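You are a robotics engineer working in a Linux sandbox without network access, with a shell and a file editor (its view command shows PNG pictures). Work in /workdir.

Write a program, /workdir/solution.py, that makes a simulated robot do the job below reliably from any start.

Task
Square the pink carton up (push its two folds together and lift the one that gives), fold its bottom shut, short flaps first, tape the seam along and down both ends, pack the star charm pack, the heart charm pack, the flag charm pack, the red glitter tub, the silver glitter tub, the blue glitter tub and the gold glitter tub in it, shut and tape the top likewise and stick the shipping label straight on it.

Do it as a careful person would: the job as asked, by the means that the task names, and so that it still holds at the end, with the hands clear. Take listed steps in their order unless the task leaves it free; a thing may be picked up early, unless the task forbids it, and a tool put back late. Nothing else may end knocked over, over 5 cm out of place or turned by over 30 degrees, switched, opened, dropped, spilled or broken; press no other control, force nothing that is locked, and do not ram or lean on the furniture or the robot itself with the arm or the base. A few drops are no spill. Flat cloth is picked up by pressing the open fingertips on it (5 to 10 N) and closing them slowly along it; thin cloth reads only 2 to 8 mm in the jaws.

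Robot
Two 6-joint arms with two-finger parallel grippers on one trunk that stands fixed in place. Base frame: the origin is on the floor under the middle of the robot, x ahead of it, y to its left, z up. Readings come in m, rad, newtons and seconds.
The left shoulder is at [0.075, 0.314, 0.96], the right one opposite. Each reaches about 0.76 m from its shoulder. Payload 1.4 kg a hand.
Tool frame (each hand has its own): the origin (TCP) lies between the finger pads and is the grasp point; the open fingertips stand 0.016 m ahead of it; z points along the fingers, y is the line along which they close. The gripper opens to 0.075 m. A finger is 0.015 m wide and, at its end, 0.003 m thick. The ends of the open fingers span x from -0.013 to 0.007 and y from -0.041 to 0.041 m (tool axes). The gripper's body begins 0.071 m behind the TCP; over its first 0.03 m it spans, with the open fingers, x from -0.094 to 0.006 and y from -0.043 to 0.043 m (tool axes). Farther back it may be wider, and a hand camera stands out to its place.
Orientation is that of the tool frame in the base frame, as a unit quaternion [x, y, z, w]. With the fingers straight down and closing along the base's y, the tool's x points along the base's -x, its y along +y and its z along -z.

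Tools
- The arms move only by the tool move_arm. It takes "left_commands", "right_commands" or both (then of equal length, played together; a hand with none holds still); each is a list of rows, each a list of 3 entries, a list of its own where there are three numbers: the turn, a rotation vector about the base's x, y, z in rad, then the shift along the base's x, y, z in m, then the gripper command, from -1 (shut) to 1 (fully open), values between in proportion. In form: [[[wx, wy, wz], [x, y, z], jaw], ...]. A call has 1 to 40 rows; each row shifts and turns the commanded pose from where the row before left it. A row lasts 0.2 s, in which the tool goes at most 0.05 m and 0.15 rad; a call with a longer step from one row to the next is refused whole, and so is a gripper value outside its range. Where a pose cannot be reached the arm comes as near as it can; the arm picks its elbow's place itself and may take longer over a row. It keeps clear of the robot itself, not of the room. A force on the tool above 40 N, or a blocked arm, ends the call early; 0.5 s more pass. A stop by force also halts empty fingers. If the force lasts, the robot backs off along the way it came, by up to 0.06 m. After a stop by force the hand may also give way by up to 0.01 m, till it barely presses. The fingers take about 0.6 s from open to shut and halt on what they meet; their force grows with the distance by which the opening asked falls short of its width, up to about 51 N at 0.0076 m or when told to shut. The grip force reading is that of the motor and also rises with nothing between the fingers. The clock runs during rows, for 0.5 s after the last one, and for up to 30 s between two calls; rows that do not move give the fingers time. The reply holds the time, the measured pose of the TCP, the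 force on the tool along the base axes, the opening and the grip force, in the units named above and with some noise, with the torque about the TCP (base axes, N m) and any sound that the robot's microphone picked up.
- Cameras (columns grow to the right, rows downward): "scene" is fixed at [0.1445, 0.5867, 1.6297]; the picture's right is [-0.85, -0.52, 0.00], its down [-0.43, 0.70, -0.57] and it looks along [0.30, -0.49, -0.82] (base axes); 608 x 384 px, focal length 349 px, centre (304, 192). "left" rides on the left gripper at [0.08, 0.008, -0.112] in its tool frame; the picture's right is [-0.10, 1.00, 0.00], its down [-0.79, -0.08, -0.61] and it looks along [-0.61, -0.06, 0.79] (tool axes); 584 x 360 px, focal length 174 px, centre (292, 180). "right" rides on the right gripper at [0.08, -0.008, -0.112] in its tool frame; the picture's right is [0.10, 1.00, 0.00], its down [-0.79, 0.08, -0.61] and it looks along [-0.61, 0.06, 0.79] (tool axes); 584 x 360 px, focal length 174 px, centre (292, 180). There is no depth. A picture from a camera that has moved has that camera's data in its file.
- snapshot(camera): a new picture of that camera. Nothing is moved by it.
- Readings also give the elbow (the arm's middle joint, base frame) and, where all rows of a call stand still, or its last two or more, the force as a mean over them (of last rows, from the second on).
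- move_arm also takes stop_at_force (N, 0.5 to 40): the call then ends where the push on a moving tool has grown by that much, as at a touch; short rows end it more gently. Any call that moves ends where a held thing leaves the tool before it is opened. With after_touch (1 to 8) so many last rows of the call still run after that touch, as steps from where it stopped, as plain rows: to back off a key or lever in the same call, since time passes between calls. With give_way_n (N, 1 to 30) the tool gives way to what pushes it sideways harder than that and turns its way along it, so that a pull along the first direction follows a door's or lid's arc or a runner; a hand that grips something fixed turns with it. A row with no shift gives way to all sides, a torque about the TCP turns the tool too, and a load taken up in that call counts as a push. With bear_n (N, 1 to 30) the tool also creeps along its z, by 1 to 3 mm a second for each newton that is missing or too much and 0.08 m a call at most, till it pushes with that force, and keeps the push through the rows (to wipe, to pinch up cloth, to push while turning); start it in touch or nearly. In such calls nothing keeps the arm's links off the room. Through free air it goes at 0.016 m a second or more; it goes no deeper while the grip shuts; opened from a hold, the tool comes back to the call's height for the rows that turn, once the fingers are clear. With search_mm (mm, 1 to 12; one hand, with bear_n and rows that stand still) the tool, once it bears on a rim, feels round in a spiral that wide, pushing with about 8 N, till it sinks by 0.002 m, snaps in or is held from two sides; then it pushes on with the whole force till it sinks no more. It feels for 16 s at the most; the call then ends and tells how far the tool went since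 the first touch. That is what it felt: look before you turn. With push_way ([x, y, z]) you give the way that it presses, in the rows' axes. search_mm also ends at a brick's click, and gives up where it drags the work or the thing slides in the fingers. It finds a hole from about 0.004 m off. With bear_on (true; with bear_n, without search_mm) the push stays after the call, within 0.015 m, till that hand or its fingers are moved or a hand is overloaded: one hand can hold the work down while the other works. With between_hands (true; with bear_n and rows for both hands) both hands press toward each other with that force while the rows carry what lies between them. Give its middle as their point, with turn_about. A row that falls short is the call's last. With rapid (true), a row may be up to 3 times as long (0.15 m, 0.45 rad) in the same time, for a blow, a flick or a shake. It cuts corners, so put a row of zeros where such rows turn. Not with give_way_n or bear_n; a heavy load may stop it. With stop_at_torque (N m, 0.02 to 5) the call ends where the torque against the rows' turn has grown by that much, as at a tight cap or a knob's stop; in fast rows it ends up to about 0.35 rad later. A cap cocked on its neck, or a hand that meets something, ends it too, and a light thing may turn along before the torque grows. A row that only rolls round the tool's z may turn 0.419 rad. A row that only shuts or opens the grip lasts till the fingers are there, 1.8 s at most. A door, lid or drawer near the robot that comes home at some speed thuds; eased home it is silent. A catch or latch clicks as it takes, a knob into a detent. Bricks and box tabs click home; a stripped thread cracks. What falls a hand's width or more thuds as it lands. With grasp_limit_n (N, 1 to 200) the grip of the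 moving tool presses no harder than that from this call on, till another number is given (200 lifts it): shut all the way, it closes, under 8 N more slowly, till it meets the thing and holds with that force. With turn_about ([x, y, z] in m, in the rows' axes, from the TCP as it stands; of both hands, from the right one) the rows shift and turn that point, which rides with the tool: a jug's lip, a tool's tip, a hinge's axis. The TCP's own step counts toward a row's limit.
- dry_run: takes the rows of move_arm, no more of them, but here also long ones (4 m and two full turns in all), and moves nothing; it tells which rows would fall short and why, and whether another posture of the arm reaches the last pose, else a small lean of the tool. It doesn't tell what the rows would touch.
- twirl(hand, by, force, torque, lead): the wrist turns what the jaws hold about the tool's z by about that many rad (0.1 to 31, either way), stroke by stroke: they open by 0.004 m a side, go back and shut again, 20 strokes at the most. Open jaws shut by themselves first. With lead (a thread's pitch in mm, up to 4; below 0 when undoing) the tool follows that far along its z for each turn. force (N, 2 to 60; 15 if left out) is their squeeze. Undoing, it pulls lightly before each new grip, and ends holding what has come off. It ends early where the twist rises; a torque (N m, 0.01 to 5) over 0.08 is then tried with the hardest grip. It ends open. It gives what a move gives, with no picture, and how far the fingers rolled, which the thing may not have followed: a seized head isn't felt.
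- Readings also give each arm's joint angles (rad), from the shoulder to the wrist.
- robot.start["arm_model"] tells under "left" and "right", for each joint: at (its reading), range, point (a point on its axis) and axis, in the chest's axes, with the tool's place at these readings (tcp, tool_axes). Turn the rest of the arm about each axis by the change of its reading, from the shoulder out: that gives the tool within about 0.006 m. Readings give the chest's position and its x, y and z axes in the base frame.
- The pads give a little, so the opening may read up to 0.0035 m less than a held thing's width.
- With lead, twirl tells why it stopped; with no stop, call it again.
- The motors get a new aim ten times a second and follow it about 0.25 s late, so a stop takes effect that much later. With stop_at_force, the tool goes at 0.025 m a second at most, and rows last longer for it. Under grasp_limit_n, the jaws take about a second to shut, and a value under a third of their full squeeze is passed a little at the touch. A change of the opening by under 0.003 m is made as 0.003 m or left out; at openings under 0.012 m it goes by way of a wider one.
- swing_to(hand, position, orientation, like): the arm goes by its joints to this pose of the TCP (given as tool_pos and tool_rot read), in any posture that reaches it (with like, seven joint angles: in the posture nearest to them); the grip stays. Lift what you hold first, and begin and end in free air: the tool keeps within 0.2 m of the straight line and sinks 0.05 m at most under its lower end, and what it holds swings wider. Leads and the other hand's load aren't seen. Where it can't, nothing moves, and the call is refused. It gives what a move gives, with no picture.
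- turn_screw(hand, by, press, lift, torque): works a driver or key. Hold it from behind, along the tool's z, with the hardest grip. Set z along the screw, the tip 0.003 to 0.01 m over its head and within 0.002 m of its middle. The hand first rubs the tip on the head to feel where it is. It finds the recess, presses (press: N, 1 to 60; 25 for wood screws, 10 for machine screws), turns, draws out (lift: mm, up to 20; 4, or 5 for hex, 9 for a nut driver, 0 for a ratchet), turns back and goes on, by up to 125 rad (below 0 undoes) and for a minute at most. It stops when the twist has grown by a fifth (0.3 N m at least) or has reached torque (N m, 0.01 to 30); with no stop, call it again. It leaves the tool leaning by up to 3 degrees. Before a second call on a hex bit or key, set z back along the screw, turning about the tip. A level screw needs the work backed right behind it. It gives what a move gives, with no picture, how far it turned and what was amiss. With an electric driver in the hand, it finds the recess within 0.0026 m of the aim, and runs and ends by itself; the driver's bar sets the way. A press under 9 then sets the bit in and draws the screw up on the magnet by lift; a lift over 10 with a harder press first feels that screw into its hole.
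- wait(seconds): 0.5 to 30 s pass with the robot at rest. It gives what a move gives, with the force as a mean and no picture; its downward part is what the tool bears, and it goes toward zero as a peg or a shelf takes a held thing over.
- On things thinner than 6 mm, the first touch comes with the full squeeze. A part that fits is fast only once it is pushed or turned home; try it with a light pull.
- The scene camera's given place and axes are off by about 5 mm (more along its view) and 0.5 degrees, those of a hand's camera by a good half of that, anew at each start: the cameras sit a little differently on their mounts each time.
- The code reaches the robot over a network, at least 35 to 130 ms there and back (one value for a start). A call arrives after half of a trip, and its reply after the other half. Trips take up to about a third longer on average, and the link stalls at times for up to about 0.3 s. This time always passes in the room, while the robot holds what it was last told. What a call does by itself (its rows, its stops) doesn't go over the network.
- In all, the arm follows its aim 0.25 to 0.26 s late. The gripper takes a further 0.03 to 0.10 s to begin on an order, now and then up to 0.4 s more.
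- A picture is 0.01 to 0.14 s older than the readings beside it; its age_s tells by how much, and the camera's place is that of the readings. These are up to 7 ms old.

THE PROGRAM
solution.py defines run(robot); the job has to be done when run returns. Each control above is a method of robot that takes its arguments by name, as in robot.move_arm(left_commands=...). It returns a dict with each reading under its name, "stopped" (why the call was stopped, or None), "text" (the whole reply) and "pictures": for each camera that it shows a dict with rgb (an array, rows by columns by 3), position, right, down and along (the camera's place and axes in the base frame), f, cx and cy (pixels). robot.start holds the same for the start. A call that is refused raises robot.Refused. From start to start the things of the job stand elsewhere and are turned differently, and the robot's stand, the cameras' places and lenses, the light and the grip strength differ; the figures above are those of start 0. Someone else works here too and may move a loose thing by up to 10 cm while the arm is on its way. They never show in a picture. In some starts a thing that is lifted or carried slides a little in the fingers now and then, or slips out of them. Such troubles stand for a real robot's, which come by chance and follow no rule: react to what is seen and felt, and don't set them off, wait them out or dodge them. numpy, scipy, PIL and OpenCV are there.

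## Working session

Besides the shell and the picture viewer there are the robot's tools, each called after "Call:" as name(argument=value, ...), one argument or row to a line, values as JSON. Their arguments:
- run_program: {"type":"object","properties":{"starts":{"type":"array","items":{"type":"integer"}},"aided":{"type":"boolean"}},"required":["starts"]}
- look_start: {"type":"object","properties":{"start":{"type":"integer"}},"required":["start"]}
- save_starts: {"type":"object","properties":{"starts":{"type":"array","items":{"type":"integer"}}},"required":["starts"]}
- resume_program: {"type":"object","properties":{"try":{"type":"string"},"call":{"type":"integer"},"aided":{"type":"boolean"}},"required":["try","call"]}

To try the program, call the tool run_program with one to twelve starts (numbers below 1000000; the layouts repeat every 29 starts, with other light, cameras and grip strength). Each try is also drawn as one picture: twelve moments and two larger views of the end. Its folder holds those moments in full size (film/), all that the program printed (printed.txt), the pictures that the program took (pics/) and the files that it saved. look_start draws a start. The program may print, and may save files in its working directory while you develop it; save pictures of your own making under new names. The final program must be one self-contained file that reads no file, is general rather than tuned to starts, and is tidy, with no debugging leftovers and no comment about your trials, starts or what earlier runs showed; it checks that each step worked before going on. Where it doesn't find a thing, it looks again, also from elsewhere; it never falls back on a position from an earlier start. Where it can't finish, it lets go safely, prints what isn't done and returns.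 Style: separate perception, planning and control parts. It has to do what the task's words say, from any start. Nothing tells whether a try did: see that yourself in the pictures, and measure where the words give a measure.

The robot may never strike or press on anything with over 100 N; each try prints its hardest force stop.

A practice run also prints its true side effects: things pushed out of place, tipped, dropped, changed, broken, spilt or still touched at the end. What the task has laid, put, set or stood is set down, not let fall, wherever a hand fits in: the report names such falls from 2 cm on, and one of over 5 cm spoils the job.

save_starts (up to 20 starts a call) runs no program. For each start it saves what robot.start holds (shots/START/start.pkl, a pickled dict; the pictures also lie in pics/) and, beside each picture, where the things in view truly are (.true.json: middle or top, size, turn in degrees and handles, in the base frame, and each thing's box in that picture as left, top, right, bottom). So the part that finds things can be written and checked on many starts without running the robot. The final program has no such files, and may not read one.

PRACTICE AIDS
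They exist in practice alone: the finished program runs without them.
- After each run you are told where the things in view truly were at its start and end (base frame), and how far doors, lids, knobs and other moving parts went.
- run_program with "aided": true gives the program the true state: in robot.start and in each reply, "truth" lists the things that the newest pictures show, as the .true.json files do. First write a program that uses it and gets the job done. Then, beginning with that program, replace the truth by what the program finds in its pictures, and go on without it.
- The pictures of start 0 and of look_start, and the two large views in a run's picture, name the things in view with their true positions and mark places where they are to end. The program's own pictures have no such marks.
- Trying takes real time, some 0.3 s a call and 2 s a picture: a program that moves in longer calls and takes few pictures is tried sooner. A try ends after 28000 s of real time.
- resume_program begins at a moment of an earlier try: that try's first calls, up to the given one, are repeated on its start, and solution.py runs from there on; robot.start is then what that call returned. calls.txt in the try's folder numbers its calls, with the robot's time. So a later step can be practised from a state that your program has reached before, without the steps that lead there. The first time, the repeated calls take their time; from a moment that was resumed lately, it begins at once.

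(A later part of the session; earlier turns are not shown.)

Call:
run_program(
  starts=[1,2,3,4,5,6,9,11,12,18,24,28],
  aided=true,
)

```text
start 1: the program ran to its end; ended at 1348 s after 1162 calls; force stops 0; side effects: none; picture: runs/060_start1/film.png
truly, at the start (base frame, m): pink carton middle [0.525, -0.235, 0.742], turned -90.0 degrees; star charm pack middle [0.551, 0.022, 0.753], turned -45.0 degrees; pink carton inside top [0.48, -0.235, 0.818], turned -90.0 degrees; heart charm pack middle [0.452, 0.105, 0.753], turned -179.0 degrees; flag charm pack middle [0.584, -0.068, 0.753], turned -123.0 degrees; red glitter tub middle [0.475, -0.04, 0.758], turned -147.0 degrees; silver glitter tub middle [0.383, 0.018, 0.758], turned -151.0 degrees; blue glitter tub middle [0.621, 0.154, 0.758], turned -69.0 degrees; gold glitter tub middle [0.391, 0.099, 0.758], turned -2.0 degrees; shipping label middle [0.673, 0.02, 0.815], turned -90.0 degrees; pink carton left bottom flap middle [0.44, -0.2, 0.748], turned to 0.0 degrees (shut 90.0, open 0.0); pink carton front bottom flap middle [0.436, -0.235, 0.742], turned to 0.0 degrees (shut 90.0, open 0.0); pink carton left wall middle [0.525, -0.2, 0.748], turned to 2.0 degrees (shut 90.0, open 0.0); ball of twine middle [0.5, 0.25, 0.775], turned 40.0 degrees; pink carton back bottom flap middle [0.436, -0.385, 0.751], turned to 0.0 degrees (shut 90.0, open 0.0); pink carton left top flap middle [0.61, -0.2, 0.748], turned to 0.0 degrees (shut 90.0, open 0.0)
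truly, at the end (base frame, m): pink carton middle [0.559, -0.103, 0.792], turned -41.0 degrees; shipping label middle [0.53, -0.134, 0.845], turned -131.0 degrees; pink carton back wall middle [0.457, -0.219, 0.792], turned to 90.0 degrees (shut 90.0, open 0.0); pink carton back top flap middle [0.483, -0.19, 0.843], turned to 90.2 degrees (shut 90.0, open 0.0); ball of twine middle [0.5, 0.25, 0.775], turned 40.0 degrees; pink carton left top flap middle [0.453, -0.113, 0.839], turned to 89.9 degrees (shut 90.0, open 0.0); blue tape gun middle [0.543, -0.626, 0.769], turned 10.0 degrees; pink carton front top flap middle [0.534, -0.132, 0.843], turned to 90.2 degrees (shut 90.0, open 0.0); pink carton left wall middle [0.424, -0.087, 0.792], turned to 90.0 degrees (shut 90.0, open 0.0)
truly, parts that move: pink carton left bottom flap turns from 90 (shut) to 0 (open) degrees: 0 at the start, 0 to 130.8 on the way, 89.7 at the end; pink carton front bottom flap turns from 90 (shut) to 0 (open) degrees: 0 at the start, -5.1 to 90.3 on the way, 90 at the end; pink carton left wall turns from 90 (shut) to 0 (open) degrees: 2 at the start, 2 to 135.1 on the way, 90 at the end; pink carton back bottom flap turns from 90 (shut) to 0 (open) degrees: 0 at the start, -38 to 90.3 on the way, 90 at the end; pink carton left top flap turns from 90 (shut) to 0 (open) degrees: 0 at the start, -56.7 to 122.9 on the way, 89.9 at the end; pink carton back wall turns from 90 (shut) to 0 (open) degrees: 178 at the start, 45 to 178 on the way, 90 at the end; pink carton back top flap turns from 90 (shut) to 0 (open) degrees: 0 at the start, -39.6 to 90.3 on the way, 90.2 at the end; pink carton front top flap turns from 90 (shut) to 0 (open) degrees: 0 at the start, 0 to 90.3 on the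 way, 90.2 at the end
                                                                                                                                                                                                                                                                                                                                                                                                                                                                                                                                                                                                                                                                                                                                                                                                                                                                                                                                                                                                                                                                                                                                                                                                                                                                                                                                                                                                                                                                                                                                                                                                                                                                                                                                                                                                                                                                                                                                                                                                                                                                                                                                                                                                                                                                                                                                                                                                                                                                          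                                                                                                                        .

start 2: the program ran to its end; ended at 1197 s after 1039 calls; force stops 0; side effects: none; picture: runs/060_start2/film.png
truly, at the start (base frame, m): star charm pack middle [0.278, 0.175, 0.753], turned 107.0 degrees; pink carton inside top [0.38, -0.185, 0.818], turned -90.0 degrees; heart charm pack middle [0.382, 0.172, 0.753], turned -5.0 degrees; flag charm pack middle [0.398, -0.009, 0.753], turned -2.0 degrees; red glitter tub middle [0.486, 0.159, 0.758], turned -143.0 degrees; silver glitter tub middle [0.497, 0.038, 0.758], turned -173.0 degrees; blue glitter tub middle [0.531, -0.043, 0.758], turned 168.0 degrees; gold glitter tub middle [0.308, 0.011, 0.758], turned -171.0 degrees; shipping label middle [0.573, 0.07, 0.815], turned -90.0 degrees; pink carton left bottom flap middle [0.34, -0.15, 0.748], turned to 0.0 degrees (shut 90.0, open 0.0); pink carton front bottom flap middle [0.336, -0.185, 0.742], turned to 0.0 degrees (shut 90.0, open 0.0); pink carton left wall middle [0.425, -0.15, 0.748], turned to 2.0 degrees (shut 90.0, open 0.0); pink carton left top flap middle [0.51, -0.15, 0.748], turned to 0.0 degrees (shut 90.0, open 0.0); pink carton front top flap middle [0.514, -0.185, 0.742], turned to 0.0 degrees (shut 90.0, open 0.0); pink carton back bottom flap middle [0.336, -0.335, 0.751], turned to 0.0 degrees (shut 90.0, open 0.0); ball of twine middle [0.4, 0.3, 0.775], turned 40.0 degrees
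truly, at the end (base frame, m): pink carton middle [0.496, -0.103, 0.792], turned -41.0 degrees; shipping label middle [0.472, -0.127, 0.845], turned -130.0 degrees; ball of twine middle [0.4, 0.3, 0.775], turned 40.0 degrees; pink carton back wall middle [0.398, -0.222, 0.792], turned to 91.4 degrees (shut 90.0, open 0.0); pink carton back top flap middle [0.423, -0.193, 0.843], turned to 90.1 degrees (shut 90.0, open 0.0); blue tape gun middle [0.456, -0.578, 0.769], turned 10.0 degrees; pink carton right top flap middle [0.502, -0.211, 0.839], turned to 89.8 degrees (shut 90.0, open 0.0); pink carton left top flap middle [0.392, -0.114, 0.839], turned to 89.8 degrees (shut 90.0, open 0.0); pink carton right wall middle [0.532, -0.236, 0.792], turned to 88.6 degrees (shut 90.0, open 0.0); pink carton front top flap middle [0.471, -0.132, 0.843], turned to 90.1 degrees (shut 90.0, open 0.0); pink carton left wall middle [0.362, -0.09, 0.792], turned to 88.6 degrees (shut 90.0, open 0.0); ball of twine middle [0.61, 0.27, 0.775], turned 0.0 degrees; carton leaflet middle [0.664, -0.28, 0.887], turned -90.0 degrees; pen pot middle [0.39, -0.795, 0.789], turned 0.0 degrees
truly, parts that move: pink carton left bottom flap turns from 90 (shut) to 0 (open) degrees: 0 at the start, 0 to 129.2 on the way, 89.7 at the end; pink carton front bottom flap turns from 90 (shut) to 0 (open) degrees: 0 at the start, -8.3 to 90.3 on the way, 89.9 at the end; pink carton left wall turns from 90 (shut) to 0 (open) degrees: 2 at the start, 2 to 135.1 on the way, 88.6 at the end; pink carton left top flap turns from 90 (shut) to 0 (open) degrees: 0 at the start, -58.8 to 122.6 on the way, 89.8 at the end; pink carton front top flap turns from 90 (shut) to 0 (open) degrees: 0 at the start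, -0.3 to 90.3 on the way, 90.1 at the end; pink carton back bottom flap turns from 90 (shut) to 0 (open) degrees: 0 at the start, -38.4 to 90.3 on the way, 90 at the end; pink carton right bottom flap turns from 90 (shut) to 0 (open) degrees: -0 at the start, -0 to 136.1 on the way, 89.7 at the end; pink carton right wall turns from 90 (shut) to 0 (open) degrees: 2 at the start, 2 to 135.1 on the way, 88.6 at the end
                                                                                                                                                                                                                                                                                                                                                                                                                                                                                                                                                                                                                                                                                                                                                                                                                                                                                                                                                                                                                                                                                                                                                                                                                                                                                                                                                                                                                                                                                                                                                                                                                                                                                                                                                                                                                                                                                                                                                                                                                                                          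                                                                                                                                                                                                                                                                                                                                                                                                                                                                                                                                        .

start 3: the program ran to its end; ended at 1167 s after 1045 calls; force stops 0; side effects: none; picture: runs/060_start3/film.png
truly, at the start (base frame, m): pink carton middle [0.437, -0.142, 0.742], turned -91.0 degrees; star charm pack middle [0.386, 0.156, 0.753], turned 154.0 degrees; pink carton inside top [0.392, -0.141, 0.818], turned -91.0 degrees; heart charm pack middle [0.475, 0.167, 0.753], turned 110.0 degrees; flag charm pack middle [0.457, 0.022, 0.753], turned -96.0 degrees; red glitter tub middle [0.328, 0.073, 0.758], turned 121.0 degrees; silver glitter tub middle [0.393, 0.069, 0.758], turned -94.0 degrees; blue glitter tub middle [0.375, 0.259, 0.758], turned 176.0 degrees; gold glitter tub middle [0.306, 0.175, 0.758], turned -124.0 degrees; shipping label middle [0.554, 0.112, 0.815], turned -88.0 degrees; pink carton left bottom flap middle [0.353, -0.105, 0.748], turned to 0.0 degrees (shut 90.0, open 0.0); pink carton front bottom flap middle [0.348, -0.14, 0.742], turned to 0.0 degrees (shut 90.0, open 0.0); pink carton left wall middle [0.438, -0.107, 0.748], turned to 2.0 degrees (shut 90.0, open 0.0); pink carton back bottom flap middle [0.345, -0.29, 0.751], turned to 0.0 degrees (shut 90.0, open 0.0); pink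 carton back wall middle [0.433, -0.292, 0.751], turned to 178.0 degrees (shut 90.0, open 0.0); pink carton left top flap middle [0.523, -0.109, 0.748], turned to 0.0 degrees (shut 90.0, open 0.0)
truly, at the end (base frame, m): pink carton middle [0.494, -0.092, 0.792], turned -40.0 degrees; shipping label middle [0.469, -0.116, 0.845], turned -130.0 degrees; ball of twine middle [0.4, 0.35, 0.775], turned 40.0 degrees; pink carton back wall middle [0.398, -0.212, 0.792], turned to 91.1 degrees (shut 90.0, open 0.0); pink carton back top flap middle [0.422, -0.183, 0.843], turned to 90.2 degrees (shut 90.0, open 0.0); pink carton right top flap middle [0.502, -0.2, 0.839], turned to 89.9 degrees (shut 90.0, open 0.0); blue tape gun middle [0.507, -0.553, 0.769], turned 6.0 degrees; pink carton left top flap middle [0.39, -0.104, 0.839], turned to 89.9 degrees (shut 90.0, open 0.0); pink carton right wall middle [0.532, -0.224, 0.792], turned to 88.9 degrees (shut 90.0, open 0.0); pink carton front top flap middle [0.469, -0.121, 0.843], turned to 90.2 degrees (shut 90.0, open 0.0); ball of twine middle [0.61, 0.32, 0.775], turned 0.0 degrees; pink carton left wall middle [0.36, -0.081, 0.792], turned to 88.9 degrees (shut 90.0, open 0.0); pen pot middle [0.39, -0.745, 0.789], turned 0.0 degrees; carton leaflet middle [0.659, -0.205, 0.887], turned -91.0 degrees
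truly, parts that move: pink carton left bottom flap turns from 90 (shut) to 0 (open) degrees: 0 at the start, 0 to 128.6 on the way, 89.7 at the end; pink carton front bottom flap turns from 90 (shut) to 0 (open) degrees: 0 at the start, -10.5 to 90.3 on the way, 89.9 at the end; pink carton left wall turns from 90 (shut) to 0 (open) degrees: 2 at the start, 2 to 135.1 on the way, 88.9 at the end; pink carton back bottom flap turns from 90 (shut) to 0 (open) degrees: 0 at the start, -38.3 to 90.3 on the way, 90 at the end; pink carton back wall turns from 90 (shut) to 0 (open) degrees: 178 at the start, 45 to 178 on the way, 91.1 at the end; pink carton left top flap turns from 90 (shut) to 0 (open) degrees: 0 at the start, -58.3 to 121.4 on the way, 89.9 at the end; pink carton back top flap turns from 90 (shut) to 0 (open) degrees: 0 at the start, -39.9 to 90.3 on the way, 90.2 at the end; pink carton front top flap turns from 90 (shut) to 0 (open) degrees: 0 at the start, -0.5 to 90.3 on the way, 90.2 at the end
                                                                                                                                                                                                                                                                                                                                                                                                                                                                                                                                                                                                                                                                                                                                                                                                                                                                                                                                                                                                                                                                                                                                                                                                                                                                                                                                                                                                                        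                                                                                                                                                                                                                                                                                                                                                                                                                                                                                                                                                                                                                                                                                                                                                                                                                                                                                                                                                                                                                                                                                                                                                                          .

start 4: the program ran to its end; ended at 355 s after 341 calls; force stops 0; side effects: none; picture: runs/060_start4/film.png
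truly, at the start (base frame, m): star charm pack middle [0.423, 0.026, 0.753], turned -105.0 degrees; pink carton inside top [0.414, -0.215, 0.818], turned -109.0 degrees; heart charm pack middle [0.43, 0.13, 0.753], turned -78.0 degrees; flag charm pack middle [0.49, -0.065, 0.753], turned -175.0 degrees; red glitter tub middle [0.501, 0.116, 0.758], turned 80.0 degrees; silver glitter tub middle [0.269, -0.16, 0.758], turned -9.0 degrees; blue glitter tub middle [0.32, 0.071, 0.758], turned 123.0 degrees; gold glitter tub middle [0.291, -0.072, 0.758], turned -95.0 degrees; shipping label middle [0.589, 0.011, 0.815], turned -97.0 degrees; pink carton left bottom flap middle [0.387, -0.169, 0.748], turned to 0.0 degrees (shut 90.0, open 0.0); pink carton front bottom flap middle [0.372, -0.201, 0.742], turned to 0.0 degrees (shut 90.0, open 0.0); pink carton left wall middle [0.467, -0.196, 0.748], turned to 2.0 degrees (shut 90.0, open 0.0); pink carton back bottom flap middle [0.324, -0.342, 0.751], turned to 0.0 degrees (shut 90.0, open 0.0); ball of twine middle [0.4, 0.25, 0.775], turned 40.0 degrees; pink carton back wall middle [0.408, -0.371, 0.751], turned to 178.0 degrees (shut 90.0, open 0.0); pink carton right bottom flap middle [0.316, -0.377, 0.744], turned to -0.0 degrees (shut 90.0, open 0.0)
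truly, at the end (base frame, m): pink carton middle [0.508, -0.099, 0.866], turned 141.0 degrees; star charm pack middle [0.51, 0.2, 0.753], turned -90.0 degrees; heart charm pack middle [0.43, 0.13, 0.753], turned -78.0 degrees; flag charm pack middle [0.334, 0.154, 0.753], turned -146.0 degrees; silver glitter tub middle [0.269, -0.16, 0.758], turned -9.0 degrees; blue glitter tub middle [0.32, 0.071, 0.758], turned 123.0 degrees; gold glitter tub middle [0.509, 0.277, 0.758], turned -80.0 degrees; shipping label middle [0.589, 0.011, 0.815], turned -97.0 degrees; pink carton back wall middle [0.411, -0.218, 0.866], turned to 90.1 degrees (shut 90.0, open 0.0); pink carton back bottom flap middle [0.428, -0.198, 0.945], turned to 43.0 degrees (shut 90.0, open 0.0); ball of twine middle [0.4, 0.25, 0.775], turned 40.0 degrees; pink carton back top flap middle [0.412, -0.218, 0.778], turned to 1.4 degrees (shut 90.0, open 0.0); pink carton left bottom flap middle [0.517, -0.206, 0.915], turned to 87.0 degrees (shut 90.0, open 0.0); pink carton left wall middle [0.546, -0.23, 0.866], turned to 89.9 degrees (shut 90.0, open 0.0); pink carton right bottom flap middle [0.403, -0.112, 0.915], turned to 87.0 degrees (shut 90.0, open 0.0); pink carton front bottom flap middle [0.49, -0.122, 0.941], turned to 51.0 degrees (shut 90.0, open 0.0)
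truly, parts that move: pink carton left bottom flap turns from 90 (shut) to 0 (open) degrees: 0 at the start, 0 to 128.5 on the way, 87 at the end; pink carton front bottom flap turns from 90 (shut) to 0 (open) degrees: 0 at the start, -8.5 to 90.3 on the way, 51 at the end; pink carton left wall turns from 90 (shut) to 0 (open) degrees: 2 at the start, 2 to 135 on the way, 89.9 at the end; pink carton back bottom flap turns from 90 (shut) to 0 (open) degrees: 0 at the start, -39.4 to 87.9 on the way, 43 at the end; pink carton back wall turns from 90 (shut) to 0 (open) degrees: 178 at the start, 45 to 178 on the way, 90.1 at the end; pink carton right bottom flap turns from 90 (shut) to 0 (open) degrees: -0 at the start, -0 to 140.8 on the way, 87 at the end; pink carton right wall turns from 90 (shut) to 0 (open) degrees: 2 at the start, 2 to 135 on the way, 89.9 at the end; pink carton right top flap turns from 90 (shut) to 0 (open) degrees: -0 at the start, -0 to -0 on the way, -0 at the end
                                                                                                                                                                                                                                                                                                                                                                                                                                                                                                                                                                                                                                                                                                                                                                                                                                                                                                                                                                                                                                                                                                                                                                                                                                                                                                                                                                                                                                            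                                                                                                                                                                                                                                                                                                                                                                                                                                                                                                                                                                                                                                                                                                                                                                                                                                                                                                                                                                                                                                                                                                                                                      .

start 5: the program ran to its end; ended at 291 s after 243 calls; force stops 0; side effects: none; picture: runs/060_start5/film.png
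truly, at the start (base frame, m): pink carton middle [0.504, -0.208, 0.742], turned -79.0 degrees; star charm pack middle [0.403, 0.083, 0.753], turned 178.0 degrees; pink carton inside top [0.46, -0.217, 0.818], turned -79.0 degrees; heart charm pack middle [0.559, 0.085, 0.753], turned 1.0 degrees; flag charm pack middle [0.511, -0.04, 0.753], turned 170.0 degrees; red glitter tub middle [0.41, -0.017, 0.758], turned 84.0 degrees; silver glitter tub middle [0.593, 0.221, 0.758], turned -98.0 degrees; blue glitter tub middle [0.493, 0.18, 0.758], turned -136.0 degrees; gold glitter tub middle [0.362, -0.082, 0.758], turned -26.0 degrees; shipping label middle [0.683, 0.137, 0.815], turned -102.0 degrees; pink carton left bottom flap middle [0.414, -0.191, 0.748], turned to 0.0 degrees (shut 90.0, open 0.0); pink carton front bottom flap middle [0.417, -0.226, 0.742], turned to 0.0 degrees (shut 90.0, open 0.0); pink carton left wall middle [0.497, -0.174, 0.748], turned to 2.0 degrees (shut 90.0, open 0.0); pink carton left top flap middle [0.58, -0.157, 0.748], turned to 0.0 degrees (shut 90.0, open 0.0); pink carton back bottom flap middle [0.446, -0.373, 0.751], turned to 0.0 degrees (shut 90.0, open 0.0); pink carton front top flap middle [0.591, -0.191, 0.742], turned to 0.0 degrees (shut 90.0, open 0.0)
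truly, at the end (base frame, m): pink carton middle [0.606, -0.199, 0.866], turned 86.0 degrees; star charm pack middle [0.403, 0.083, 0.753], turned 178.0 degrees; pink carton inside top [0.529, -0.193, 0.911], turned 86.0 degrees; heart charm pack middle [0.559, 0.085, 0.753], turned 1.0 degrees; flag charm pack middle [0.412, 0.185, 0.753], turned 170.0 degrees; red glitter tub middle [0.487, 0.11, 0.758], turned 83.0 degrees; silver glitter tub middle [0.593, 0.221, 0.758], turned -98.0 degrees; blue glitter tub middle [0.493, 0.18, 0.758], turned -136.0 degrees; gold glitter tub middle [0.402, 0.272, 0.758], turned -11.0 degrees; shipping label middle [0.683, 0.137, 0.815], turned -102.0 degrees; pink carton left wall middle [0.521, -0.302, 0.866], turned to 87.4 degrees (shut 90.0, open 0.0); pink carton left bottom flap middle [0.525, -0.267, 0.928], turned to 67.4 degrees (shut 90.0, open 0.0); pink carton back bottom flap middle [0.443, -0.181, 0.954], turned to -15.6 degrees (shut 90.0, open 0.0); pink carton back wall middle [0.453, -0.182, 0.866], turned to 92.6 degrees (shut 90.0, open 0.0); ball of twine middle [0.5, 0.3, 0.775], turned 40.0 degrees; pink carton left top flap middle [0.521, -0.302, 0.782], turned to -0.0 degrees (shut 90.0, open 0.0)
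truly, parts that move: pink carton left bottom flap turns from 90 (shut) to 0 (open) degrees: 0 at the start, 0 to 130.1 on the way, 67.4 at the end; pink carton front bottom flap turns from 90 (shut) to 0 (open) degrees: 0 at the start, -6.9 to 1 on the way, -1.4 at the end; pink carton left wall turns from 90 (shut) to 0 (open) degrees: 2 at the start, 2 to 135.1 on the way, 87.4 at the end; pink carton left top flap turns from 90 (shut) to 0 (open) degrees: 0 at the start, 0 to 0 on the way, -0 at the end; pink carton back bottom flap turns from 90 (shut) to 0 (open) degrees: 0 at the start, -39.4 to 0 on the way, -15.6 at the end; pink carton front top flap turns from 90 (shut) to 0 (open) degrees: 0 at the start, 0 to 0 on the way, 0 at the end; pink carton back wall turns from 90 (shut) to 0 (open) degrees: 178 at the start, 45 to 178 on the way, 92.6 at the end; pink carton back top flap turns from 90 (shut) to 0 (open) degrees: 0 at the start, -0.5 to 1.6 on the way, 1.6 at the end
                                                                                                                                                                                                                                                                                                                                                                                                                                                                                                                                                                                                                                                                                                                                                                                                                                                                                                                                                                                                                                                                                                                                                                                                                                                                                                                                                                                                                                                  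                                                                                                                                                                                                                                                                                                                                                                                                                                                                                                                                                                                                                                                                                                                                                                                                                                                                                                                                                                                                                                                                                                                                                .

start 6: the program ran to its end; ended at 934 s after 807 calls; force stops 3, the hardest at 40 N; side effects: none; picture: runs/060_start6/film.png
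truly, at the start (base frame, m): pink carton middle [0.425, -0.185, 0.742], turned -90.0 degrees; star charm pack middle [0.478, 0.131, 0.753], turned -69.0 degrees; pink carton inside top [0.38, -0.185, 0.818], turned -90.0 degrees; heart charm pack middle [0.355, 0.06, 0.753], turned -59.0 degrees; flag charm pack middle [0.457, -0.022, 0.753], turned -179.0 degrees; red glitter tub middle [0.265, -0.044, 0.758], turned -135.0 degrees; silver glitter tub middle [0.473, 0.048, 0.758], turned -3.0 degrees; blue glitter tub middle [0.278, 0.086, 0.758], turned 88.0 degrees; gold glitter tub middle [0.552, 0.169, 0.758], turned 70.0 degrees; shipping label middle [0.573, 0.07, 0.815], turned -90.0 degrees; pink carton left bottom flap middle [0.34, -0.15, 0.748], turned to 0.0 degrees (shut 90.0, open 0.0); pink carton front bottom flap middle [0.336, -0.185, 0.742], turned to 0.0 degrees (shut 90.0, open 0.0); pink carton left wall middle [0.425, -0.15, 0.748], turned to 2.0 degrees (shut 90.0, open 0.0); pink carton back bottom flap middle [0.336, -0.335, 0.751], turned to 0.0 degrees (shut 90.0, open 0.0); pink carton left top flap middle [0.51, -0.15, 0.748], turned to 0.0 degrees (shut 90.0, open 0.0); pink carton back wall middle [0.425, -0.335, 0.751], turned to 178.0 degrees (shut 90.0, open 0.0)
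truly, at the end (base frame, m): pink carton middle [0.526, -0.135, 0.792], turned -80.0 degrees; star charm pack middle [0.484, -0.073, 0.76], turned 1.0 degrees; pink carton inside top [0.45, -0.149, 0.748], turned -80.0 degrees; heart charm pack middle [0.503, -0.211, 0.76], turned -69.0 degrees; flag charm pack middle [0.489, -0.131, 0.758], turned -157.0 degrees; silver glitter tub middle [0.448, -0.235, 0.765], turned -52.0 degrees; blue glitter tub middle [0.429, -0.125, 0.764], turned 21.0 degrees; gold glitter tub middle [0.551, 0.171, 0.758], turned 70.0 degrees; shipping label middle [0.573, 0.07, 0.815], turned -90.0 degrees; pink carton right top flap middle [0.475, -0.277, 0.873], turned to -27.0 degrees (shut 90.0, open 0.0); ball of twine middle [0.4, 0.3, 0.775], turned 40.0 degrees; pink carton back top flap middle [0.365, -0.168, 0.88], turned to -16.4 degrees (shut 90.0, open 0.0); pink carton right wall middle [0.471, -0.26, 0.793], turned to 88.9 degrees (shut 90.0, open 0.0); pink carton back wall middle [0.375, -0.166, 0.793], turned to 91.1 degrees (shut 90.0, open 0.0); blue tape gun middle [0.32, -0.688, 0.769], turned 17.0 degrees; pink carton right bottom flap middle [0.463, -0.223, 0.746], turned to 89.7 degrees (shut 90.0, open 0.0)
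truly, parts that move: pink carton left bottom flap turns from 90 (shut) to 0 (open) degrees: 0 at the start, 0 to 130.4 on the way, 89.7 at the end; pink carton front bottom flap turns from 90 (shut) to 0 (open) degrees: 0 at the start, -6.2 to 90.3 on the way, 89.9 at the end; pink carton left wall turns from 90 (shut) to 0 (open) degrees: 2 at the start, 2 to 135.1 on the way, 88.9 at the end; pink carton back bottom flap turns from 90 (shut) to 0 (open) degrees: 0 at the start, -37.7 to 90.3 on the way, 89.9 at the end; pink carton left top flap turns from 90 (shut) to 0 (open) degrees: 0 at the start, -61.3 to 1.4 on the way, -28.4 at the end; pink carton back wall turns from 90 (shut) to 0 (open) degrees: 178 at the start, 45 to 178 on the way, 91.1 at the end; pink carton back top flap turns from 90 (shut) to 0 (open) degrees: 0 at the start, -41.7 to 1 on the way, -16.4 at the end; pink carton front top flap turns from 90 (shut) to 0 (open) degrees: 0 at the start, 0 to 1.4 on the way, 0.2 at the end
                                                                                                                                                                                                                                                                                                                                                                                                                                                                                                                                                                                                                                                                                                                                                                                                                                                                                                                                                                                                                                                                                                                                                                                                                                                                                                                                                                                                                               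                                                                                                                                                                                                                                                                                                                                                                                                                                                                                                                                                                                                                                                                                                                                                                                                                                                                                                                                                                                                                                                                                                                                                                   .

start 9: the program ran to its end; ended at 1092 s after 1039 calls; force stops 0; side effects: none; picture: runs/060_start9/film.png
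truly, at the start (base frame, m): pink carton middle [0.495, -0.134, 0.742], turned -87.0 degrees; star charm pack middle [0.41, 0.022, 0.753], turned 94.0 degrees; pink carton inside top [0.45, -0.136, 0.818], turned -87.0 degrees; heart charm pack middle [0.57, 0.234, 0.753], turned -142.0 degrees; flag charm pack middle [0.549, 0.045, 0.753], turned 98.0 degrees; red glitter tub middle [0.565, 0.123, 0.758], turned -38.0 degrees; silver glitter tub middle [0.457, 0.229, 0.758], turned -145.0 degrees; blue glitter tub middle [0.371, 0.196, 0.758], turned -102.0 degrees; gold glitter tub middle [0.399, 0.103, 0.758], turned -121.0 degrees; shipping label middle [0.647, 0.134, 0.815], turned -93.0 degrees; pink carton left bottom flap middle [0.408, -0.103, 0.748], turned to 0.0 degrees (shut 90.0, open 0.0); ball of twine middle [0.45, 0.35, 0.775], turned 40.0 degrees; pink carton front bottom flap middle [0.406, -0.138, 0.742], turned to 0.0 degrees (shut 90.0, open 0.0); pink carton left wall middle [0.493, -0.099, 0.748], turned to 2.0 degrees (shut 90.0, open 0.0); pink carton back bottom flap middle [0.413, -0.288, 0.751], turned to 0.0 degrees (shut 90.0, open 0.0); pink carton left top flap middle [0.578, -0.094, 0.748], turned to 0.0 degrees (shut 90.0, open 0.0)
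truly, at the end (base frame, m): pink carton middle [0.51, -0.1, 0.792], turned -41.0 degrees; shipping label middle [0.484, -0.123, 0.845], turned -130.0 degrees; ball of twine middle [0.45, 0.35, 0.775], turned 40.0 degrees; pink carton back wall middle [0.41, -0.217, 0.792], turned to 90.1 degrees (shut 90.0, open 0.0); pink carton back top flap middle [0.435, -0.188, 0.843], turned to 90.0 degrees (shut 90.0, open 0.0); blue tape gun middle [0.519, -0.536, 0.769], turned -1.0 degrees; pink carton left top flap middle [0.404, -0.111, 0.839], turned to 89.7 degrees (shut 90.0, open 0.0); pink carton front top flap middle [0.485, -0.129, 0.843], turned to 89.9 degrees (shut 90.0, open 0.0); pink carton left wall middle [0.375, -0.086, 0.792], turned to 89.9 degrees (shut 90.0, open 0.0); pen pot middle [0.44, -0.745, 0.789], turned 0.0 degrees; ball of twine middle [0.66, 0.32, 0.775], turned 0.0 degrees
truly, parts that move: pink carton left bottom flap turns from 90 (shut) to 0 (open) degrees: 0 at the start, 0 to 128.9 on the way, 89.7 at the end; pink carton front bottom flap turns from 90 (shut) to 0 (open) degrees: 0 at the start, -6.1 to 90.3 on the way, 89.9 at the end; pink carton left wall turns from 90 (shut) to 0 (open) degrees: 2 at the start, 2 to 135 on the way, 89.9 at the end; pink carton back bottom flap turns from 90 (shut) to 0 (open) degrees: 0 at the start, -38.8 to 90.3 on the way, 90 at the end; pink carton left top flap turns from 90 (shut) to 0 (open) degrees: 0 at the start, -62.7 to 121.6 on the way, 89.7 at the end; pink carton back wall turns from 90 (shut) to 0 (open) degrees: 178 at the start, 45 to 178 on the way, 90.1 at the end; pink carton back top flap turns from 90 (shut) to 0 (open) degrees: 0 at the start, -41.8 to 90.3 on the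 way, 90 at the end; pink carton front top flap turns from 90 (shut) to 0 (open) degrees: 0 at the start, -1.2 to 90.3 on the way, 89.9 at the end
                                                                                                                                                                                                                                                                                                                                                                                                                                                                                                                                                                                                                                                                                                                                                                                                                                                                                                                                                                                                                                                                                                                                                                                                                                                                                                                                                                                                                                                                                                                                                                                                                                                                                                                                                                                                                                                                                                                                                                                                                                                                                                                                                                                                                                                                                                                                             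                                                                                                                                                                                                                                                     .

start 11: the program ran to its end; ended at 293 s after 247 calls; force stops 0; side effects: none; picture: runs/060_start11/film.png
truly, at the start (base frame, m): pink carton middle [0.477, -0.186, 0.742], turned -86.0 degrees; star charm pack middle [0.442, 0.076, 0.753], turned -90.0 degrees; pink carton inside top [0.433, -0.19, 0.818], turned -86.0 degrees; heart charm pack middle [0.506, 0.158, 0.753], turned 60.0 degrees; flag charm pack middle [0.519, 0.045, 0.753], turned -28.0 degrees; red glitter tub middle [0.351, 0.063, 0.758], turned -52.0 degrees; silver glitter tub middle [0.613, 0.154, 0.758], turned -170.0 degrees; blue glitter tub middle [0.389, 0.187, 0.758], turned -135.0 degrees; gold glitter tub middle [0.407, -0.012, 0.758], turned -59.0 degrees; shipping label middle [0.627, 0.01, 0.815], turned -66.0 degrees; pink carton left bottom flap middle [0.39, -0.158, 0.748], turned to 0.0 degrees (shut 90.0, open 0.0); pink carton front bottom flap middle [0.389, -0.193, 0.742], turned to 0.0 degrees (shut 90.0, open 0.0); pink carton left wall middle [0.475, -0.151, 0.748], turned to 2.0 degrees (shut 90.0, open 0.0); ball of twine middle [0.45, 0.3, 0.775], turned 40.0 degrees; pink carton back bottom flap middle [0.4, -0.342, 0.751], turned to 0.0 degrees (shut 90.0, open 0.0); pink carton left top flap middle [0.559, -0.145, 0.748], turned to 0.0 degrees (shut 90.0, open 0.0)
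truly, at the end (base frame, m): pink carton middle [0.555, -0.185, 0.866], turned 91.0 degrees; star charm pack middle [0.551, 0.231, 0.753], turned -91.0 degrees; pink carton inside top [0.478, -0.186, 0.911], turned 91.0 degrees; heart charm pack middle [0.506, 0.158, 0.753], turned 60.0 degrees; flag charm pack middle [0.411, 0.117, 0.753], turned -27.0 degrees; red glitter tub middle [0.35, 0.063, 0.758], turned -53.0 degrees; silver glitter tub middle [0.613, 0.154, 0.758], turned -170.0 degrees; blue glitter tub middle [0.389, 0.187, 0.758], turned -135.0 degrees; shipping label middle [0.627, 0.011, 0.815], turned -67.0 degrees; pink carton right bottom flap middle [0.476, -0.106, 0.927], turned to 69.6 degrees (shut 90.0, open 0.0); pink carton front bottom flap middle [0.556, -0.185, 0.955], turned to -1.5 degrees (shut 90.0, open 0.0); pink carton back bottom flap middle [0.39, -0.18, 0.954], turned to -16.0 degrees (shut 90.0, open 0.0); pink carton right wall middle [0.477, -0.07, 0.866], turned to 87.5 degrees (shut 90.0, open 0.0); pink carton left bottom flap middle [0.48, -0.259, 0.927], turned to 68.6 degrees (shut 90.0, open 0.0); pink carton back wall middle [0.401, -0.18, 0.866], turned to 92.5 degrees (shut 90.0, open 0.0); pink carton left wall middle [0.479, -0.294, 0.866], turned to 87.5 degrees (shut 90.0, open 0.0)
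truly, parts that move: pink carton left bottom flap turns from 90 (shut) to 0 (open) degrees: 0 at the start, 0 to 131.5 on the way, 68.6 at the end; pink carton front bottom flap turns from 90 (shut) to 0 (open) degrees: 0 at the start, -7.2 to 1 on the way, -1.5 at the end; pink carton left wall turns from 90 (shut) to 0 (open) degrees: 2 at the start, 2 to 135.1 on the way, 87.5 at the end; pink carton back bottom flap turns from 90 (shut) to 0 (open) degrees: 0 at the start, -39.8 to 0 on the way, -16 at the end; pink carton left top flap turns from 90 (shut) to 0 (open) degrees: 0 at the start, 0 to 1.1 on the way, 1.1 at the end; pink carton right bottom flap turns from 90 (shut) to 0 (open) degrees: -0 at the start, -0 to 136.8 on the way, 69.6 at the end; pink carton back wall turns from 90 (shut) to 0 (open) degrees: 178 at the start, 45 to 178 on the way, 92.5 at the end; pink carton back top flap turns from 90 (shut) to 0 (open) degrees: 0 at the start, -1.6 to 0.2 on the way, 0.2 at the end
                                                                                                                                                                                                                                                                                                                                                                                                                                                                                                                                                                                                                                                                                                                                                                                                                                                                                                                                                                                                                                                                                                                                                                                                                                                                                                                                                                                                                                     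                                                                                                                                                                                                                                                                                                                                                                                                                                                                                                                                                                                                                                                                                                                                                                                                                                                                                                                                                                                                                                                                                                                                                             .

start 12: the program ran to its end; ended at 735 s after 667 calls; force stops 2, the hardest at 51 N; side effects: none; picture: runs/060_start12/film.png
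truly, at the start (base frame, m): pink carton middle [0.443, -0.225, 0.742], turned -87.0 degrees; star charm pack middle [0.435, 0.11, 0.753], turned 111.0 degrees; pink carton inside top [0.398, -0.228, 0.818], turned -87.0 degrees; heart charm pack middle [0.354, 0.233, 0.753], turned 14.0 degrees; flag charm pack middle [0.542, -0.011, 0.753], turned 176.0 degrees; red glitter tub middle [0.542, 0.133, 0.758], turned -93.0 degrees; silver glitter tub middle [0.37, -0.034, 0.758], turned 159.0 degrees; blue glitter tub middle [0.311, 0.061, 0.758], turned -116.0 degrees; gold glitter tub middle [0.511, 0.211, 0.758], turned 2.0 degrees; shipping label middle [0.623, 0.07, 0.815], turned -90.0 degrees; pink carton left bottom flap middle [0.356, -0.195, 0.748], turned to 0.0 degrees (shut 90.0, open 0.0); pink carton front bottom flap middle [0.354, -0.23, 0.742], turned to 0.0 degrees (shut 90.0, open 0.0); pink carton left wall middle [0.441, -0.19, 0.748], turned to 2.0 degrees (shut 90.0, open 0.0); ball of twine middle [0.45, 0.3, 0.775], turned 40.0 degrees; pink carton left top flap middle [0.526, -0.186, 0.748], turned to 0.0 degrees (shut 90.0, open 0.0); pink carton back bottom flap middle [0.362, -0.38, 0.751], turned to 0.0 degrees (shut 90.0, open 0.0)
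truly, at the end (base frame, m): pink carton middle [0.536, -0.14, 0.792], turned -80.0 degrees; star charm pack middle [0.492, -0.081, 0.76], turned -91.0 degrees; pink carton inside top [0.461, -0.154, 0.748], turned -80.0 degrees; heart charm pack middle [0.511, -0.211, 0.76], turned -67.0 degrees; flag charm pack middle [0.417, 0.118, 0.753], turned 164.0 degrees; red glitter tub middle [0.545, 0.136, 0.758], turned -91.0 degrees; silver glitter tub middle [0.44, 0.2, 0.758], turned 159.0 degrees; blue glitter tub middle [0.481, 0.08, 0.758], turned -101.0 degrees; gold glitter tub middle [0.511, 0.211, 0.758], turned 2.0 degrees; shipping label middle [0.623, 0.07, 0.815], turned -90.0 degrees; pink carton right top flap middle [0.484, -0.281, 0.873], turned to -27.5 degrees (shut 90.0, open 0.0); pink carton back top flap middle [0.375, -0.17, 0.88], turned to -16.5 degrees (shut 90.0, open 0.0); ball of twine middle [0.45, 0.3, 0.775], turned 40.0 degrees; pink carton right wall middle [0.481, -0.264, 0.792], turned to 89.7 degrees (shut 90.0, open 0.0); pink carton back wall middle [0.385, -0.168, 0.792], turned to 90.3 degrees (shut 90.0, open 0.0); blue tape gun middle [0.369, -0.706, 0.769], turned 22.0 degrees
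truly, parts that move: pink carton left bottom flap turns from 90 (shut) to 0 (open) degrees: 0 at the start, 0 to 129 on the way, 89.8 at the end; pink carton front bottom flap turns from 90 (shut) to 0 (open) degrees: 0 at the start, -8.4 to 90.3 on the way, 90.1 at the end; pink carton left wall turns from 90 (shut) to 0 (open) degrees: 2 at the start, 2 to 135 on the way, 89.7 at the end; pink carton left top flap turns from 90 (shut) to 0 (open) degrees: 0 at the start, -60.2 to 0 on the way, -27.7 at the end; pink carton back bottom flap turns from 90 (shut) to 0 (open) degrees: 0 at the start, -37.7 to 90.3 on the way, 90 at the end; pink carton right bottom flap turns from 90 (shut) to 0 (open) degrees: -0 at the start, -0 to 139 on the way, 89.8 at the end; pink carton back wall turns from 90 (shut) to 0 (open) degrees: 178 at the start, 45 to 178 on the way, 90.3 at the end; pink carton right wall turns from 90 (shut) to 0 (open) degrees: 2 at the start, 2 to 135 on the way, 89.7 at the end
                                                                                                                                                                                                                                                                                                                                                                                                                                                                                                                                                                                                                                                                                                                                                                                                                                                                                                                                                                                                                                                                                                                                                                                                                                                                                                                                                                                                                                       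                                                                                                                                                                                                                                                                                                                                                                                                                                                                                                                                                                                                                                                                                                                                                                                                                                                                                                                                                                                                                                                                                                                                                           .

start 18: the program ran to its end; ended at 221 s after 187 calls; force stops 0; side effects: none; picture: runs/060_start18/film.png
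truly, at the start (base frame, m): pink carton middle [0.405, -0.112, 0.742], turned -87.0 degrees; star charm pack middle [0.525, 0.22, 0.753], turned -68.0 degrees; pink carton inside top [0.36, -0.115, 0.818], turned -87.0 degrees; heart charm pack middle [0.604, 0.268, 0.753], turned -3.0 degrees; flag charm pack middle [0.523, 0.114, 0.753], turned -113.0 degrees; red glitter tub middle [0.372, 0.06, 0.758], turned -109.0 degrees; silver glitter tub middle [0.337, 0.155, 0.758], turned -97.0 degrees; blue glitter tub middle [0.434, 0.19, 0.758], turned 41.0 degrees; gold glitter tub middle [0.445, 0.117, 0.758], turned -51.0 degrees; shipping label middle [0.642, 0.135, 0.815], turned -107.0 degrees; pink carton left bottom flap middle [0.318, -0.082, 0.748], turned to 0.0 degrees (shut 90.0, open 0.0); pink carton front bottom flap middle [0.316, -0.117, 0.742], turned to 0.0 degrees (shut 90.0, open 0.0); pink carton left wall middle [0.403, -0.077, 0.748], turned to 2.0 degrees (shut 90.0, open 0.0); pink carton left top flap middle [0.487, -0.072, 0.748], turned to 0.0 degrees (shut 90.0, open 0.0); pink carton back bottom flap middle [0.325, -0.267, 0.751], turned to 0.0 degrees (shut 90.0, open 0.0); pink carton front top flap middle [0.493, -0.107, 0.742], turned to 0.0 degrees (shut 90.0, open 0.0)
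truly, at the end (base frame, m): pink carton middle [0.559, -0.179, 0.866], turned 89.0 degrees; star charm pack middle [0.525, 0.22, 0.753], turned -68.0 degrees; pink carton inside top [0.482, -0.178, 0.911], turned 89.0 degrees; heart charm pack middle [0.604, 0.268, 0.753], turned -3.0 degrees; flag charm pack middle [0.523, 0.114, 0.753], turned -113.0 degrees; red glitter tub middle [0.455, 0.274, 0.758], turned -110.0 degrees; silver glitter tub middle [0.337, 0.155, 0.758], turned -97.0 degrees; blue glitter tub middle [0.434, 0.19, 0.758], turned 41.0 degrees; gold glitter tub middle [0.445, 0.117, 0.758], turned -51.0 degrees; shipping label middle [0.642, 0.135, 0.815], turned -107.0 degrees; pink carton right bottom flap middle [0.481, -0.098, 0.927], turned to 68.3 degrees (shut 90.0, open 0.0); pink carton front bottom flap middle [0.559, -0.179, 0.955], turned to -1.1 degrees (shut 90.0, open 0.0); pink carton back bottom flap middle [0.393, -0.17, 0.953], turned to -17.8 degrees (shut 90.0, open 0.0); pink carton right wall middle [0.483, -0.063, 0.866], turned to 87.4 degrees (shut 90.0, open 0.0); pink carton left bottom flap middle [0.483, -0.251, 0.928], turned to 67.4 degrees (shut 90.0, open 0.0); pink carton back wall middle [0.405, -0.171, 0.866], turned to 92.6 degrees (shut 90.0, open 0.0)
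truly, parts that move: pink carton left bottom flap turns from 90 (shut) to 0 (open) degrees: 0 at the start, 0 to 130 on the way, 67.4 at the end; pink carton front bottom flap turns from 90 (shut) to 0 (open) degrees: 0 at the start, -10.3 to 1 on the way, -1.1 at the end; pink carton left wall turns from 90 (shut) to 0 (open) degrees: 2 at the start, 2 to 135.1 on the way, 87.4 at the end; pink carton left top flap turns from 90 (shut) to 0 (open) degrees: 0 at the start, 0 to 0 on the way, 0 at the end; pink carton back bottom flap turns from 90 (shut) to 0 (open) degrees: 0 at the start, -36.9 to 0 on the way, -17.8 at the end; pink carton front top flap turns from 90 (shut) to 0 (open) degrees: 0 at the start, 0 to 0 on the way, 0 at the end; pink carton back wall turns from 90 (shut) to 0 (open) degrees: 178 at the start, 45 to 178 on the way, 92.6 at the end; pink carton back top flap turns from 90 (shut) to 0 (open) degrees: 0 at the start, 0 to 0 on the way, 0 at the end
                                                                                                                                                                                                                                                                                                                                                                                                                                                                                                                                                                                                                                                                                                                                                                                                                                                                                                                                                                                                                                                                                                                                                                                                                                                                                                                                                                                                                                                           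                                                                                                                                                                                                                                                                                                                                                                                                                                                                                                                                                                                                                                                                                                                                                                                                                                                                                                                                                                                                                                                                                                                                       .

start 24: the program ran to its end; ended at 413 s after 334 calls; force stops 0; side effects: none; picture: runs/060_start24/film.png
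truly, at the start (base frame, m): pink carton middle [0.503, -0.235, 0.742], turned -92.0 degrees; star charm pack middle [0.467, -0.068, 0.753], turned 126.0 degrees; pink carton inside top [0.459, -0.233, 0.818], turned -92.0 degrees; heart charm pack middle [0.664, 0.197, 0.753], turned -180.0 degrees; flag charm pack middle [0.689, -0.104, 0.753], turned -167.0 degrees; red glitter tub middle [0.474, 0.106, 0.758], turned 125.0 degrees; silver glitter tub middle [0.51, 0.004, 0.758], turned 83.0 degrees; blue glitter tub middle [0.566, 0.092, 0.758], turned 156.0 degrees; gold glitter tub middle [0.618, 0.008, 0.758], turned -111.0 degrees; shipping label middle [0.723, 0.02, 0.815], turned -90.0 degrees; pink carton left bottom flap middle [0.419, -0.197, 0.748], turned to 0.0 degrees (shut 90.0, open 0.0); pink carton front bottom flap middle [0.414, -0.232, 0.742], turned to 0.0 degrees (shut 90.0, open 0.0); pink carton left wall middle [0.504, -0.2, 0.748], turned to 2.0 degrees (shut 90.0, open 0.0); ball of twine middle [0.55, 0.25, 0.775], turned 40.0 degrees; pink carton back bottom flap middle [0.409, -0.382, 0.751], turned to 0.0 degrees (shut 90.0, open 0.0); pink carton left top flap middle [0.589, -0.203, 0.748], turned to 0.0 degrees (shut 90.0, open 0.0)
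truly, at the end (base frame, m): pink carton middle [0.606, -0.196, 0.866], turned 85.0 degrees; star charm pack middle [0.442, 0.217, 0.753], turned 126.0 degrees; pink carton inside top [0.529, -0.19, 0.911], turned 85.0 degrees; heart charm pack middle [0.655, 0.109, 0.753], turned -121.0 degrees; flag charm pack middle [0.446, 0.085, 0.753], turned -167.0 degrees; red glitter tub middle [0.458, 0.292, 0.758], turned 64.0 degrees; silver glitter tub middle [0.561, 0.17, 0.758], turned 129.0 degrees; blue glitter tub middle [0.566, 0.092, 0.758], turned 156.0 degrees; shipping label middle [0.723, 0.02, 0.815], turned -90.0 degrees; pink carton left wall middle [0.521, -0.298, 0.866], turned to 87.4 degrees (shut 90.0, open 0.0); pink carton left bottom flap middle [0.525, -0.263, 0.929], turned to 66.1 degrees (shut 90.0, open 0.0); pink carton back bottom flap middle [0.443, -0.176, 0.954], turned to -16.3 degrees (shut 90.0, open 0.0); pink carton back wall middle [0.453, -0.177, 0.866], turned to 92.6 degrees (shut 90.0, open 0.0); pink carton left top flap middle [0.521, -0.298, 0.782], turned to -0.0 degrees (shut 90.0, open 0.0); pink carton back top flap middle [0.454, -0.177, 0.778], turned to 0.6 degrees (shut 90.0, open 0.0); ball of twine middle [0.551, 0.254, 0.775], turned 43.0 degrees
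truly, parts that move: pink carton left bottom flap turns from 90 (shut) to 0 (open) degrees: 0 at the start, 0 to 127.9 on the way, 66.1 at the end; pink carton front bottom flap turns from 90 (shut) to 0 (open) degrees: 0 at the start, -4.5 to 1.1 on the way, -1.5 at the end; pink carton left wall turns from 90 (shut) to 0 (open) degrees: 2 at the start, 2 to 135 on the way, 87.4 at the end; pink carton back bottom flap turns from 90 (shut) to 0 (open) degrees: 0 at the start, -37.6 to 0 on the way, -16.3 at the end; pink carton left top flap turns from 90 (shut) to 0 (open) degrees: 0 at the start, 0 to 0 on the way, -0 at the end; pink carton back wall turns from 90 (shut) to 0 (open) degrees: 178 at the start, 45 to 178 on the way, 92.6 at the end; pink carton right wall turns from 90 (shut) to 0 (open) degrees: 2 at the start, 2 to 135 on the way, 87.4 at the end; pink carton front top flap turns from 90 (shut) to 0 (open) degrees: 0 at the start, 0 to 3.3 on the way, 1.4 at the end
                                                                                                                                                                                                                                                                                                                                                                                                                                                                                                                                                                                                                                                                                                                                                                                                                                                                                                                                                                                                                                                                                                                                                                                                                                                                                                                                                                                                                                                   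                                                                                                                                                                                                                                                                                                                                                                                                                                                                                                                                                                                                                                                                                                                                                                                                                                                                                                                                                                                                                                                                                                                                               .

start 28: the program ran to its end; ended at 1255 s after 1117 calls; force stops 0; side effects: none; picture: runs/060_start28/film.png
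truly, at the start (base frame, m): pink carton middle [0.4, -0.202, 0.742], turned -73.0 degrees; star charm pack middle [0.546, 0.03, 0.753], turned 164.0 degrees; pink carton inside top [0.358, -0.215, 0.818], turned -73.0 degrees; heart charm pack middle [0.442, 0.123, 0.753], turned -30.0 degrees; flag charm pack middle [0.542, 0.15, 0.753], turned 55.0 degrees; red glitter tub middle [0.354, 0.061, 0.758], turned -40.0 degrees; silver glitter tub middle [0.341, 0.167, 0.758], turned -77.0 degrees; blue glitter tub middle [0.359, -0.011, 0.758], turned 20.0 degrees; gold glitter tub middle [0.463, 0.045, 0.758], turned 47.0 degrees; shipping label middle [0.634, 0.146, 0.815], turned -87.0 degrees; pink carton left wall middle [0.39, -0.169, 0.748], turned to 2.0 degrees (shut 90.0, open 0.0); pink carton left bottom flap middle [0.309, -0.194, 0.748], turned to 0.0 degrees (shut 90.0, open 0.0); pink carton front bottom flap middle [0.316, -0.229, 0.742], turned to 0.0 degrees (shut 90.0, open 0.0); pink carton left top flap middle [0.471, -0.143, 0.748], turned to 0.0 degrees (shut 90.0, open 0.0); pink carton front top flap middle [0.485, -0.176, 0.742], turned to 0.0 degrees (shut 90.0, open 0.0); pink carton back wall middle [0.445, -0.345, 0.751], turned to 178.0 degrees (shut 90.0, open 0.0)
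truly, at the end (base frame, m): pink carton middle [0.51, -0.104, 0.792], turned -41.0 degrees; shipping label middle [0.49, -0.138, 0.845], turned -131.0 degrees; ball of twine middle [0.45, 0.3, 0.775], turned 40.0 degrees; pink carton back wall middle [0.409, -0.22, 0.792], turned to 90.1 degrees (shut 90.0, open 0.0); pink carton back top flap middle [0.434, -0.191, 0.843], turned to 90.1 degrees (shut 90.0, open 0.0); pink carton left top flap middle [0.404, -0.114, 0.839], turned to 89.8 degrees (shut 90.0, open 0.0); pink carton right wall middle [0.543, -0.236, 0.792], turned to 89.9 degrees (shut 90.0, open 0.0); pink carton front top flap middle [0.485, -0.133, 0.843], turned to 90.2 degrees (shut 90.0, open 0.0); blue tape gun middle [0.535, -0.595, 0.769], turned -7.0 degrees; pink carton left wall middle [0.375, -0.089, 0.792], turned to 89.9 degrees (shut 90.0, open 0.0); carton leaflet middle [0.686, -0.255, 0.887], turned -87.0 degrees; ball of twine middle [0.66, 0.27, 0.775], turned 0.0 degrees
truly, parts that move: pink carton left wall turns from 90 (shut) to 0 (open) degrees: 2 at the start, 2 to 135.1 on the way, 89.9 at the end; pink carton left bottom flap turns from 90 (shut) to 0 (open) degrees: 0 at the start, 0 to 127.1 on the way, 89.7 at the end; pink carton front bottom flap turns from 90 (shut) to 0 (open) degrees: 0 at the start, -6.8 to 90.3 on the way, 90 at the end; pink carton left top flap turns from 90 (shut) to 0 (open) degrees: 0 at the start, -60.1 to 121.5 on the way, 89.8 at the end; pink carton front top flap turns from 90 (shut) to 0 (open) degrees: 0 at the start, -0.1 to 90.3 on the way, 90.2 at the end; pink carton back wall turns from 90 (shut) to 0 (open) degrees: 178 at the start, 45 to 178 on the way, 90.1 at the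 end; pink carton back bottom flap turns from 90 (shut) to 0 (open) degrees: 0 at the start, -38.3 to 90.3 on the way, 90 at the end; pink carton right bottom flap turns from 90 (shut) to 0 (open) degrees: -0 at the start, -0 to 134 on the way, 89.7 at the end
                                                                                                                                                                                                                                                                                                                                                                                                                                                                                                                                                                                                                                                                                                                                                                                                                                                                                                                                                                                                                                                                                                                                                                                                                                                                                                                                                                                                                                                                                                                                                                                                                                                                                                                                                                                                                                                                                                                                                                                                                                                                                                                                                                                                                           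                                                                                                                                                                                                                                                                                                                                                                       .
```

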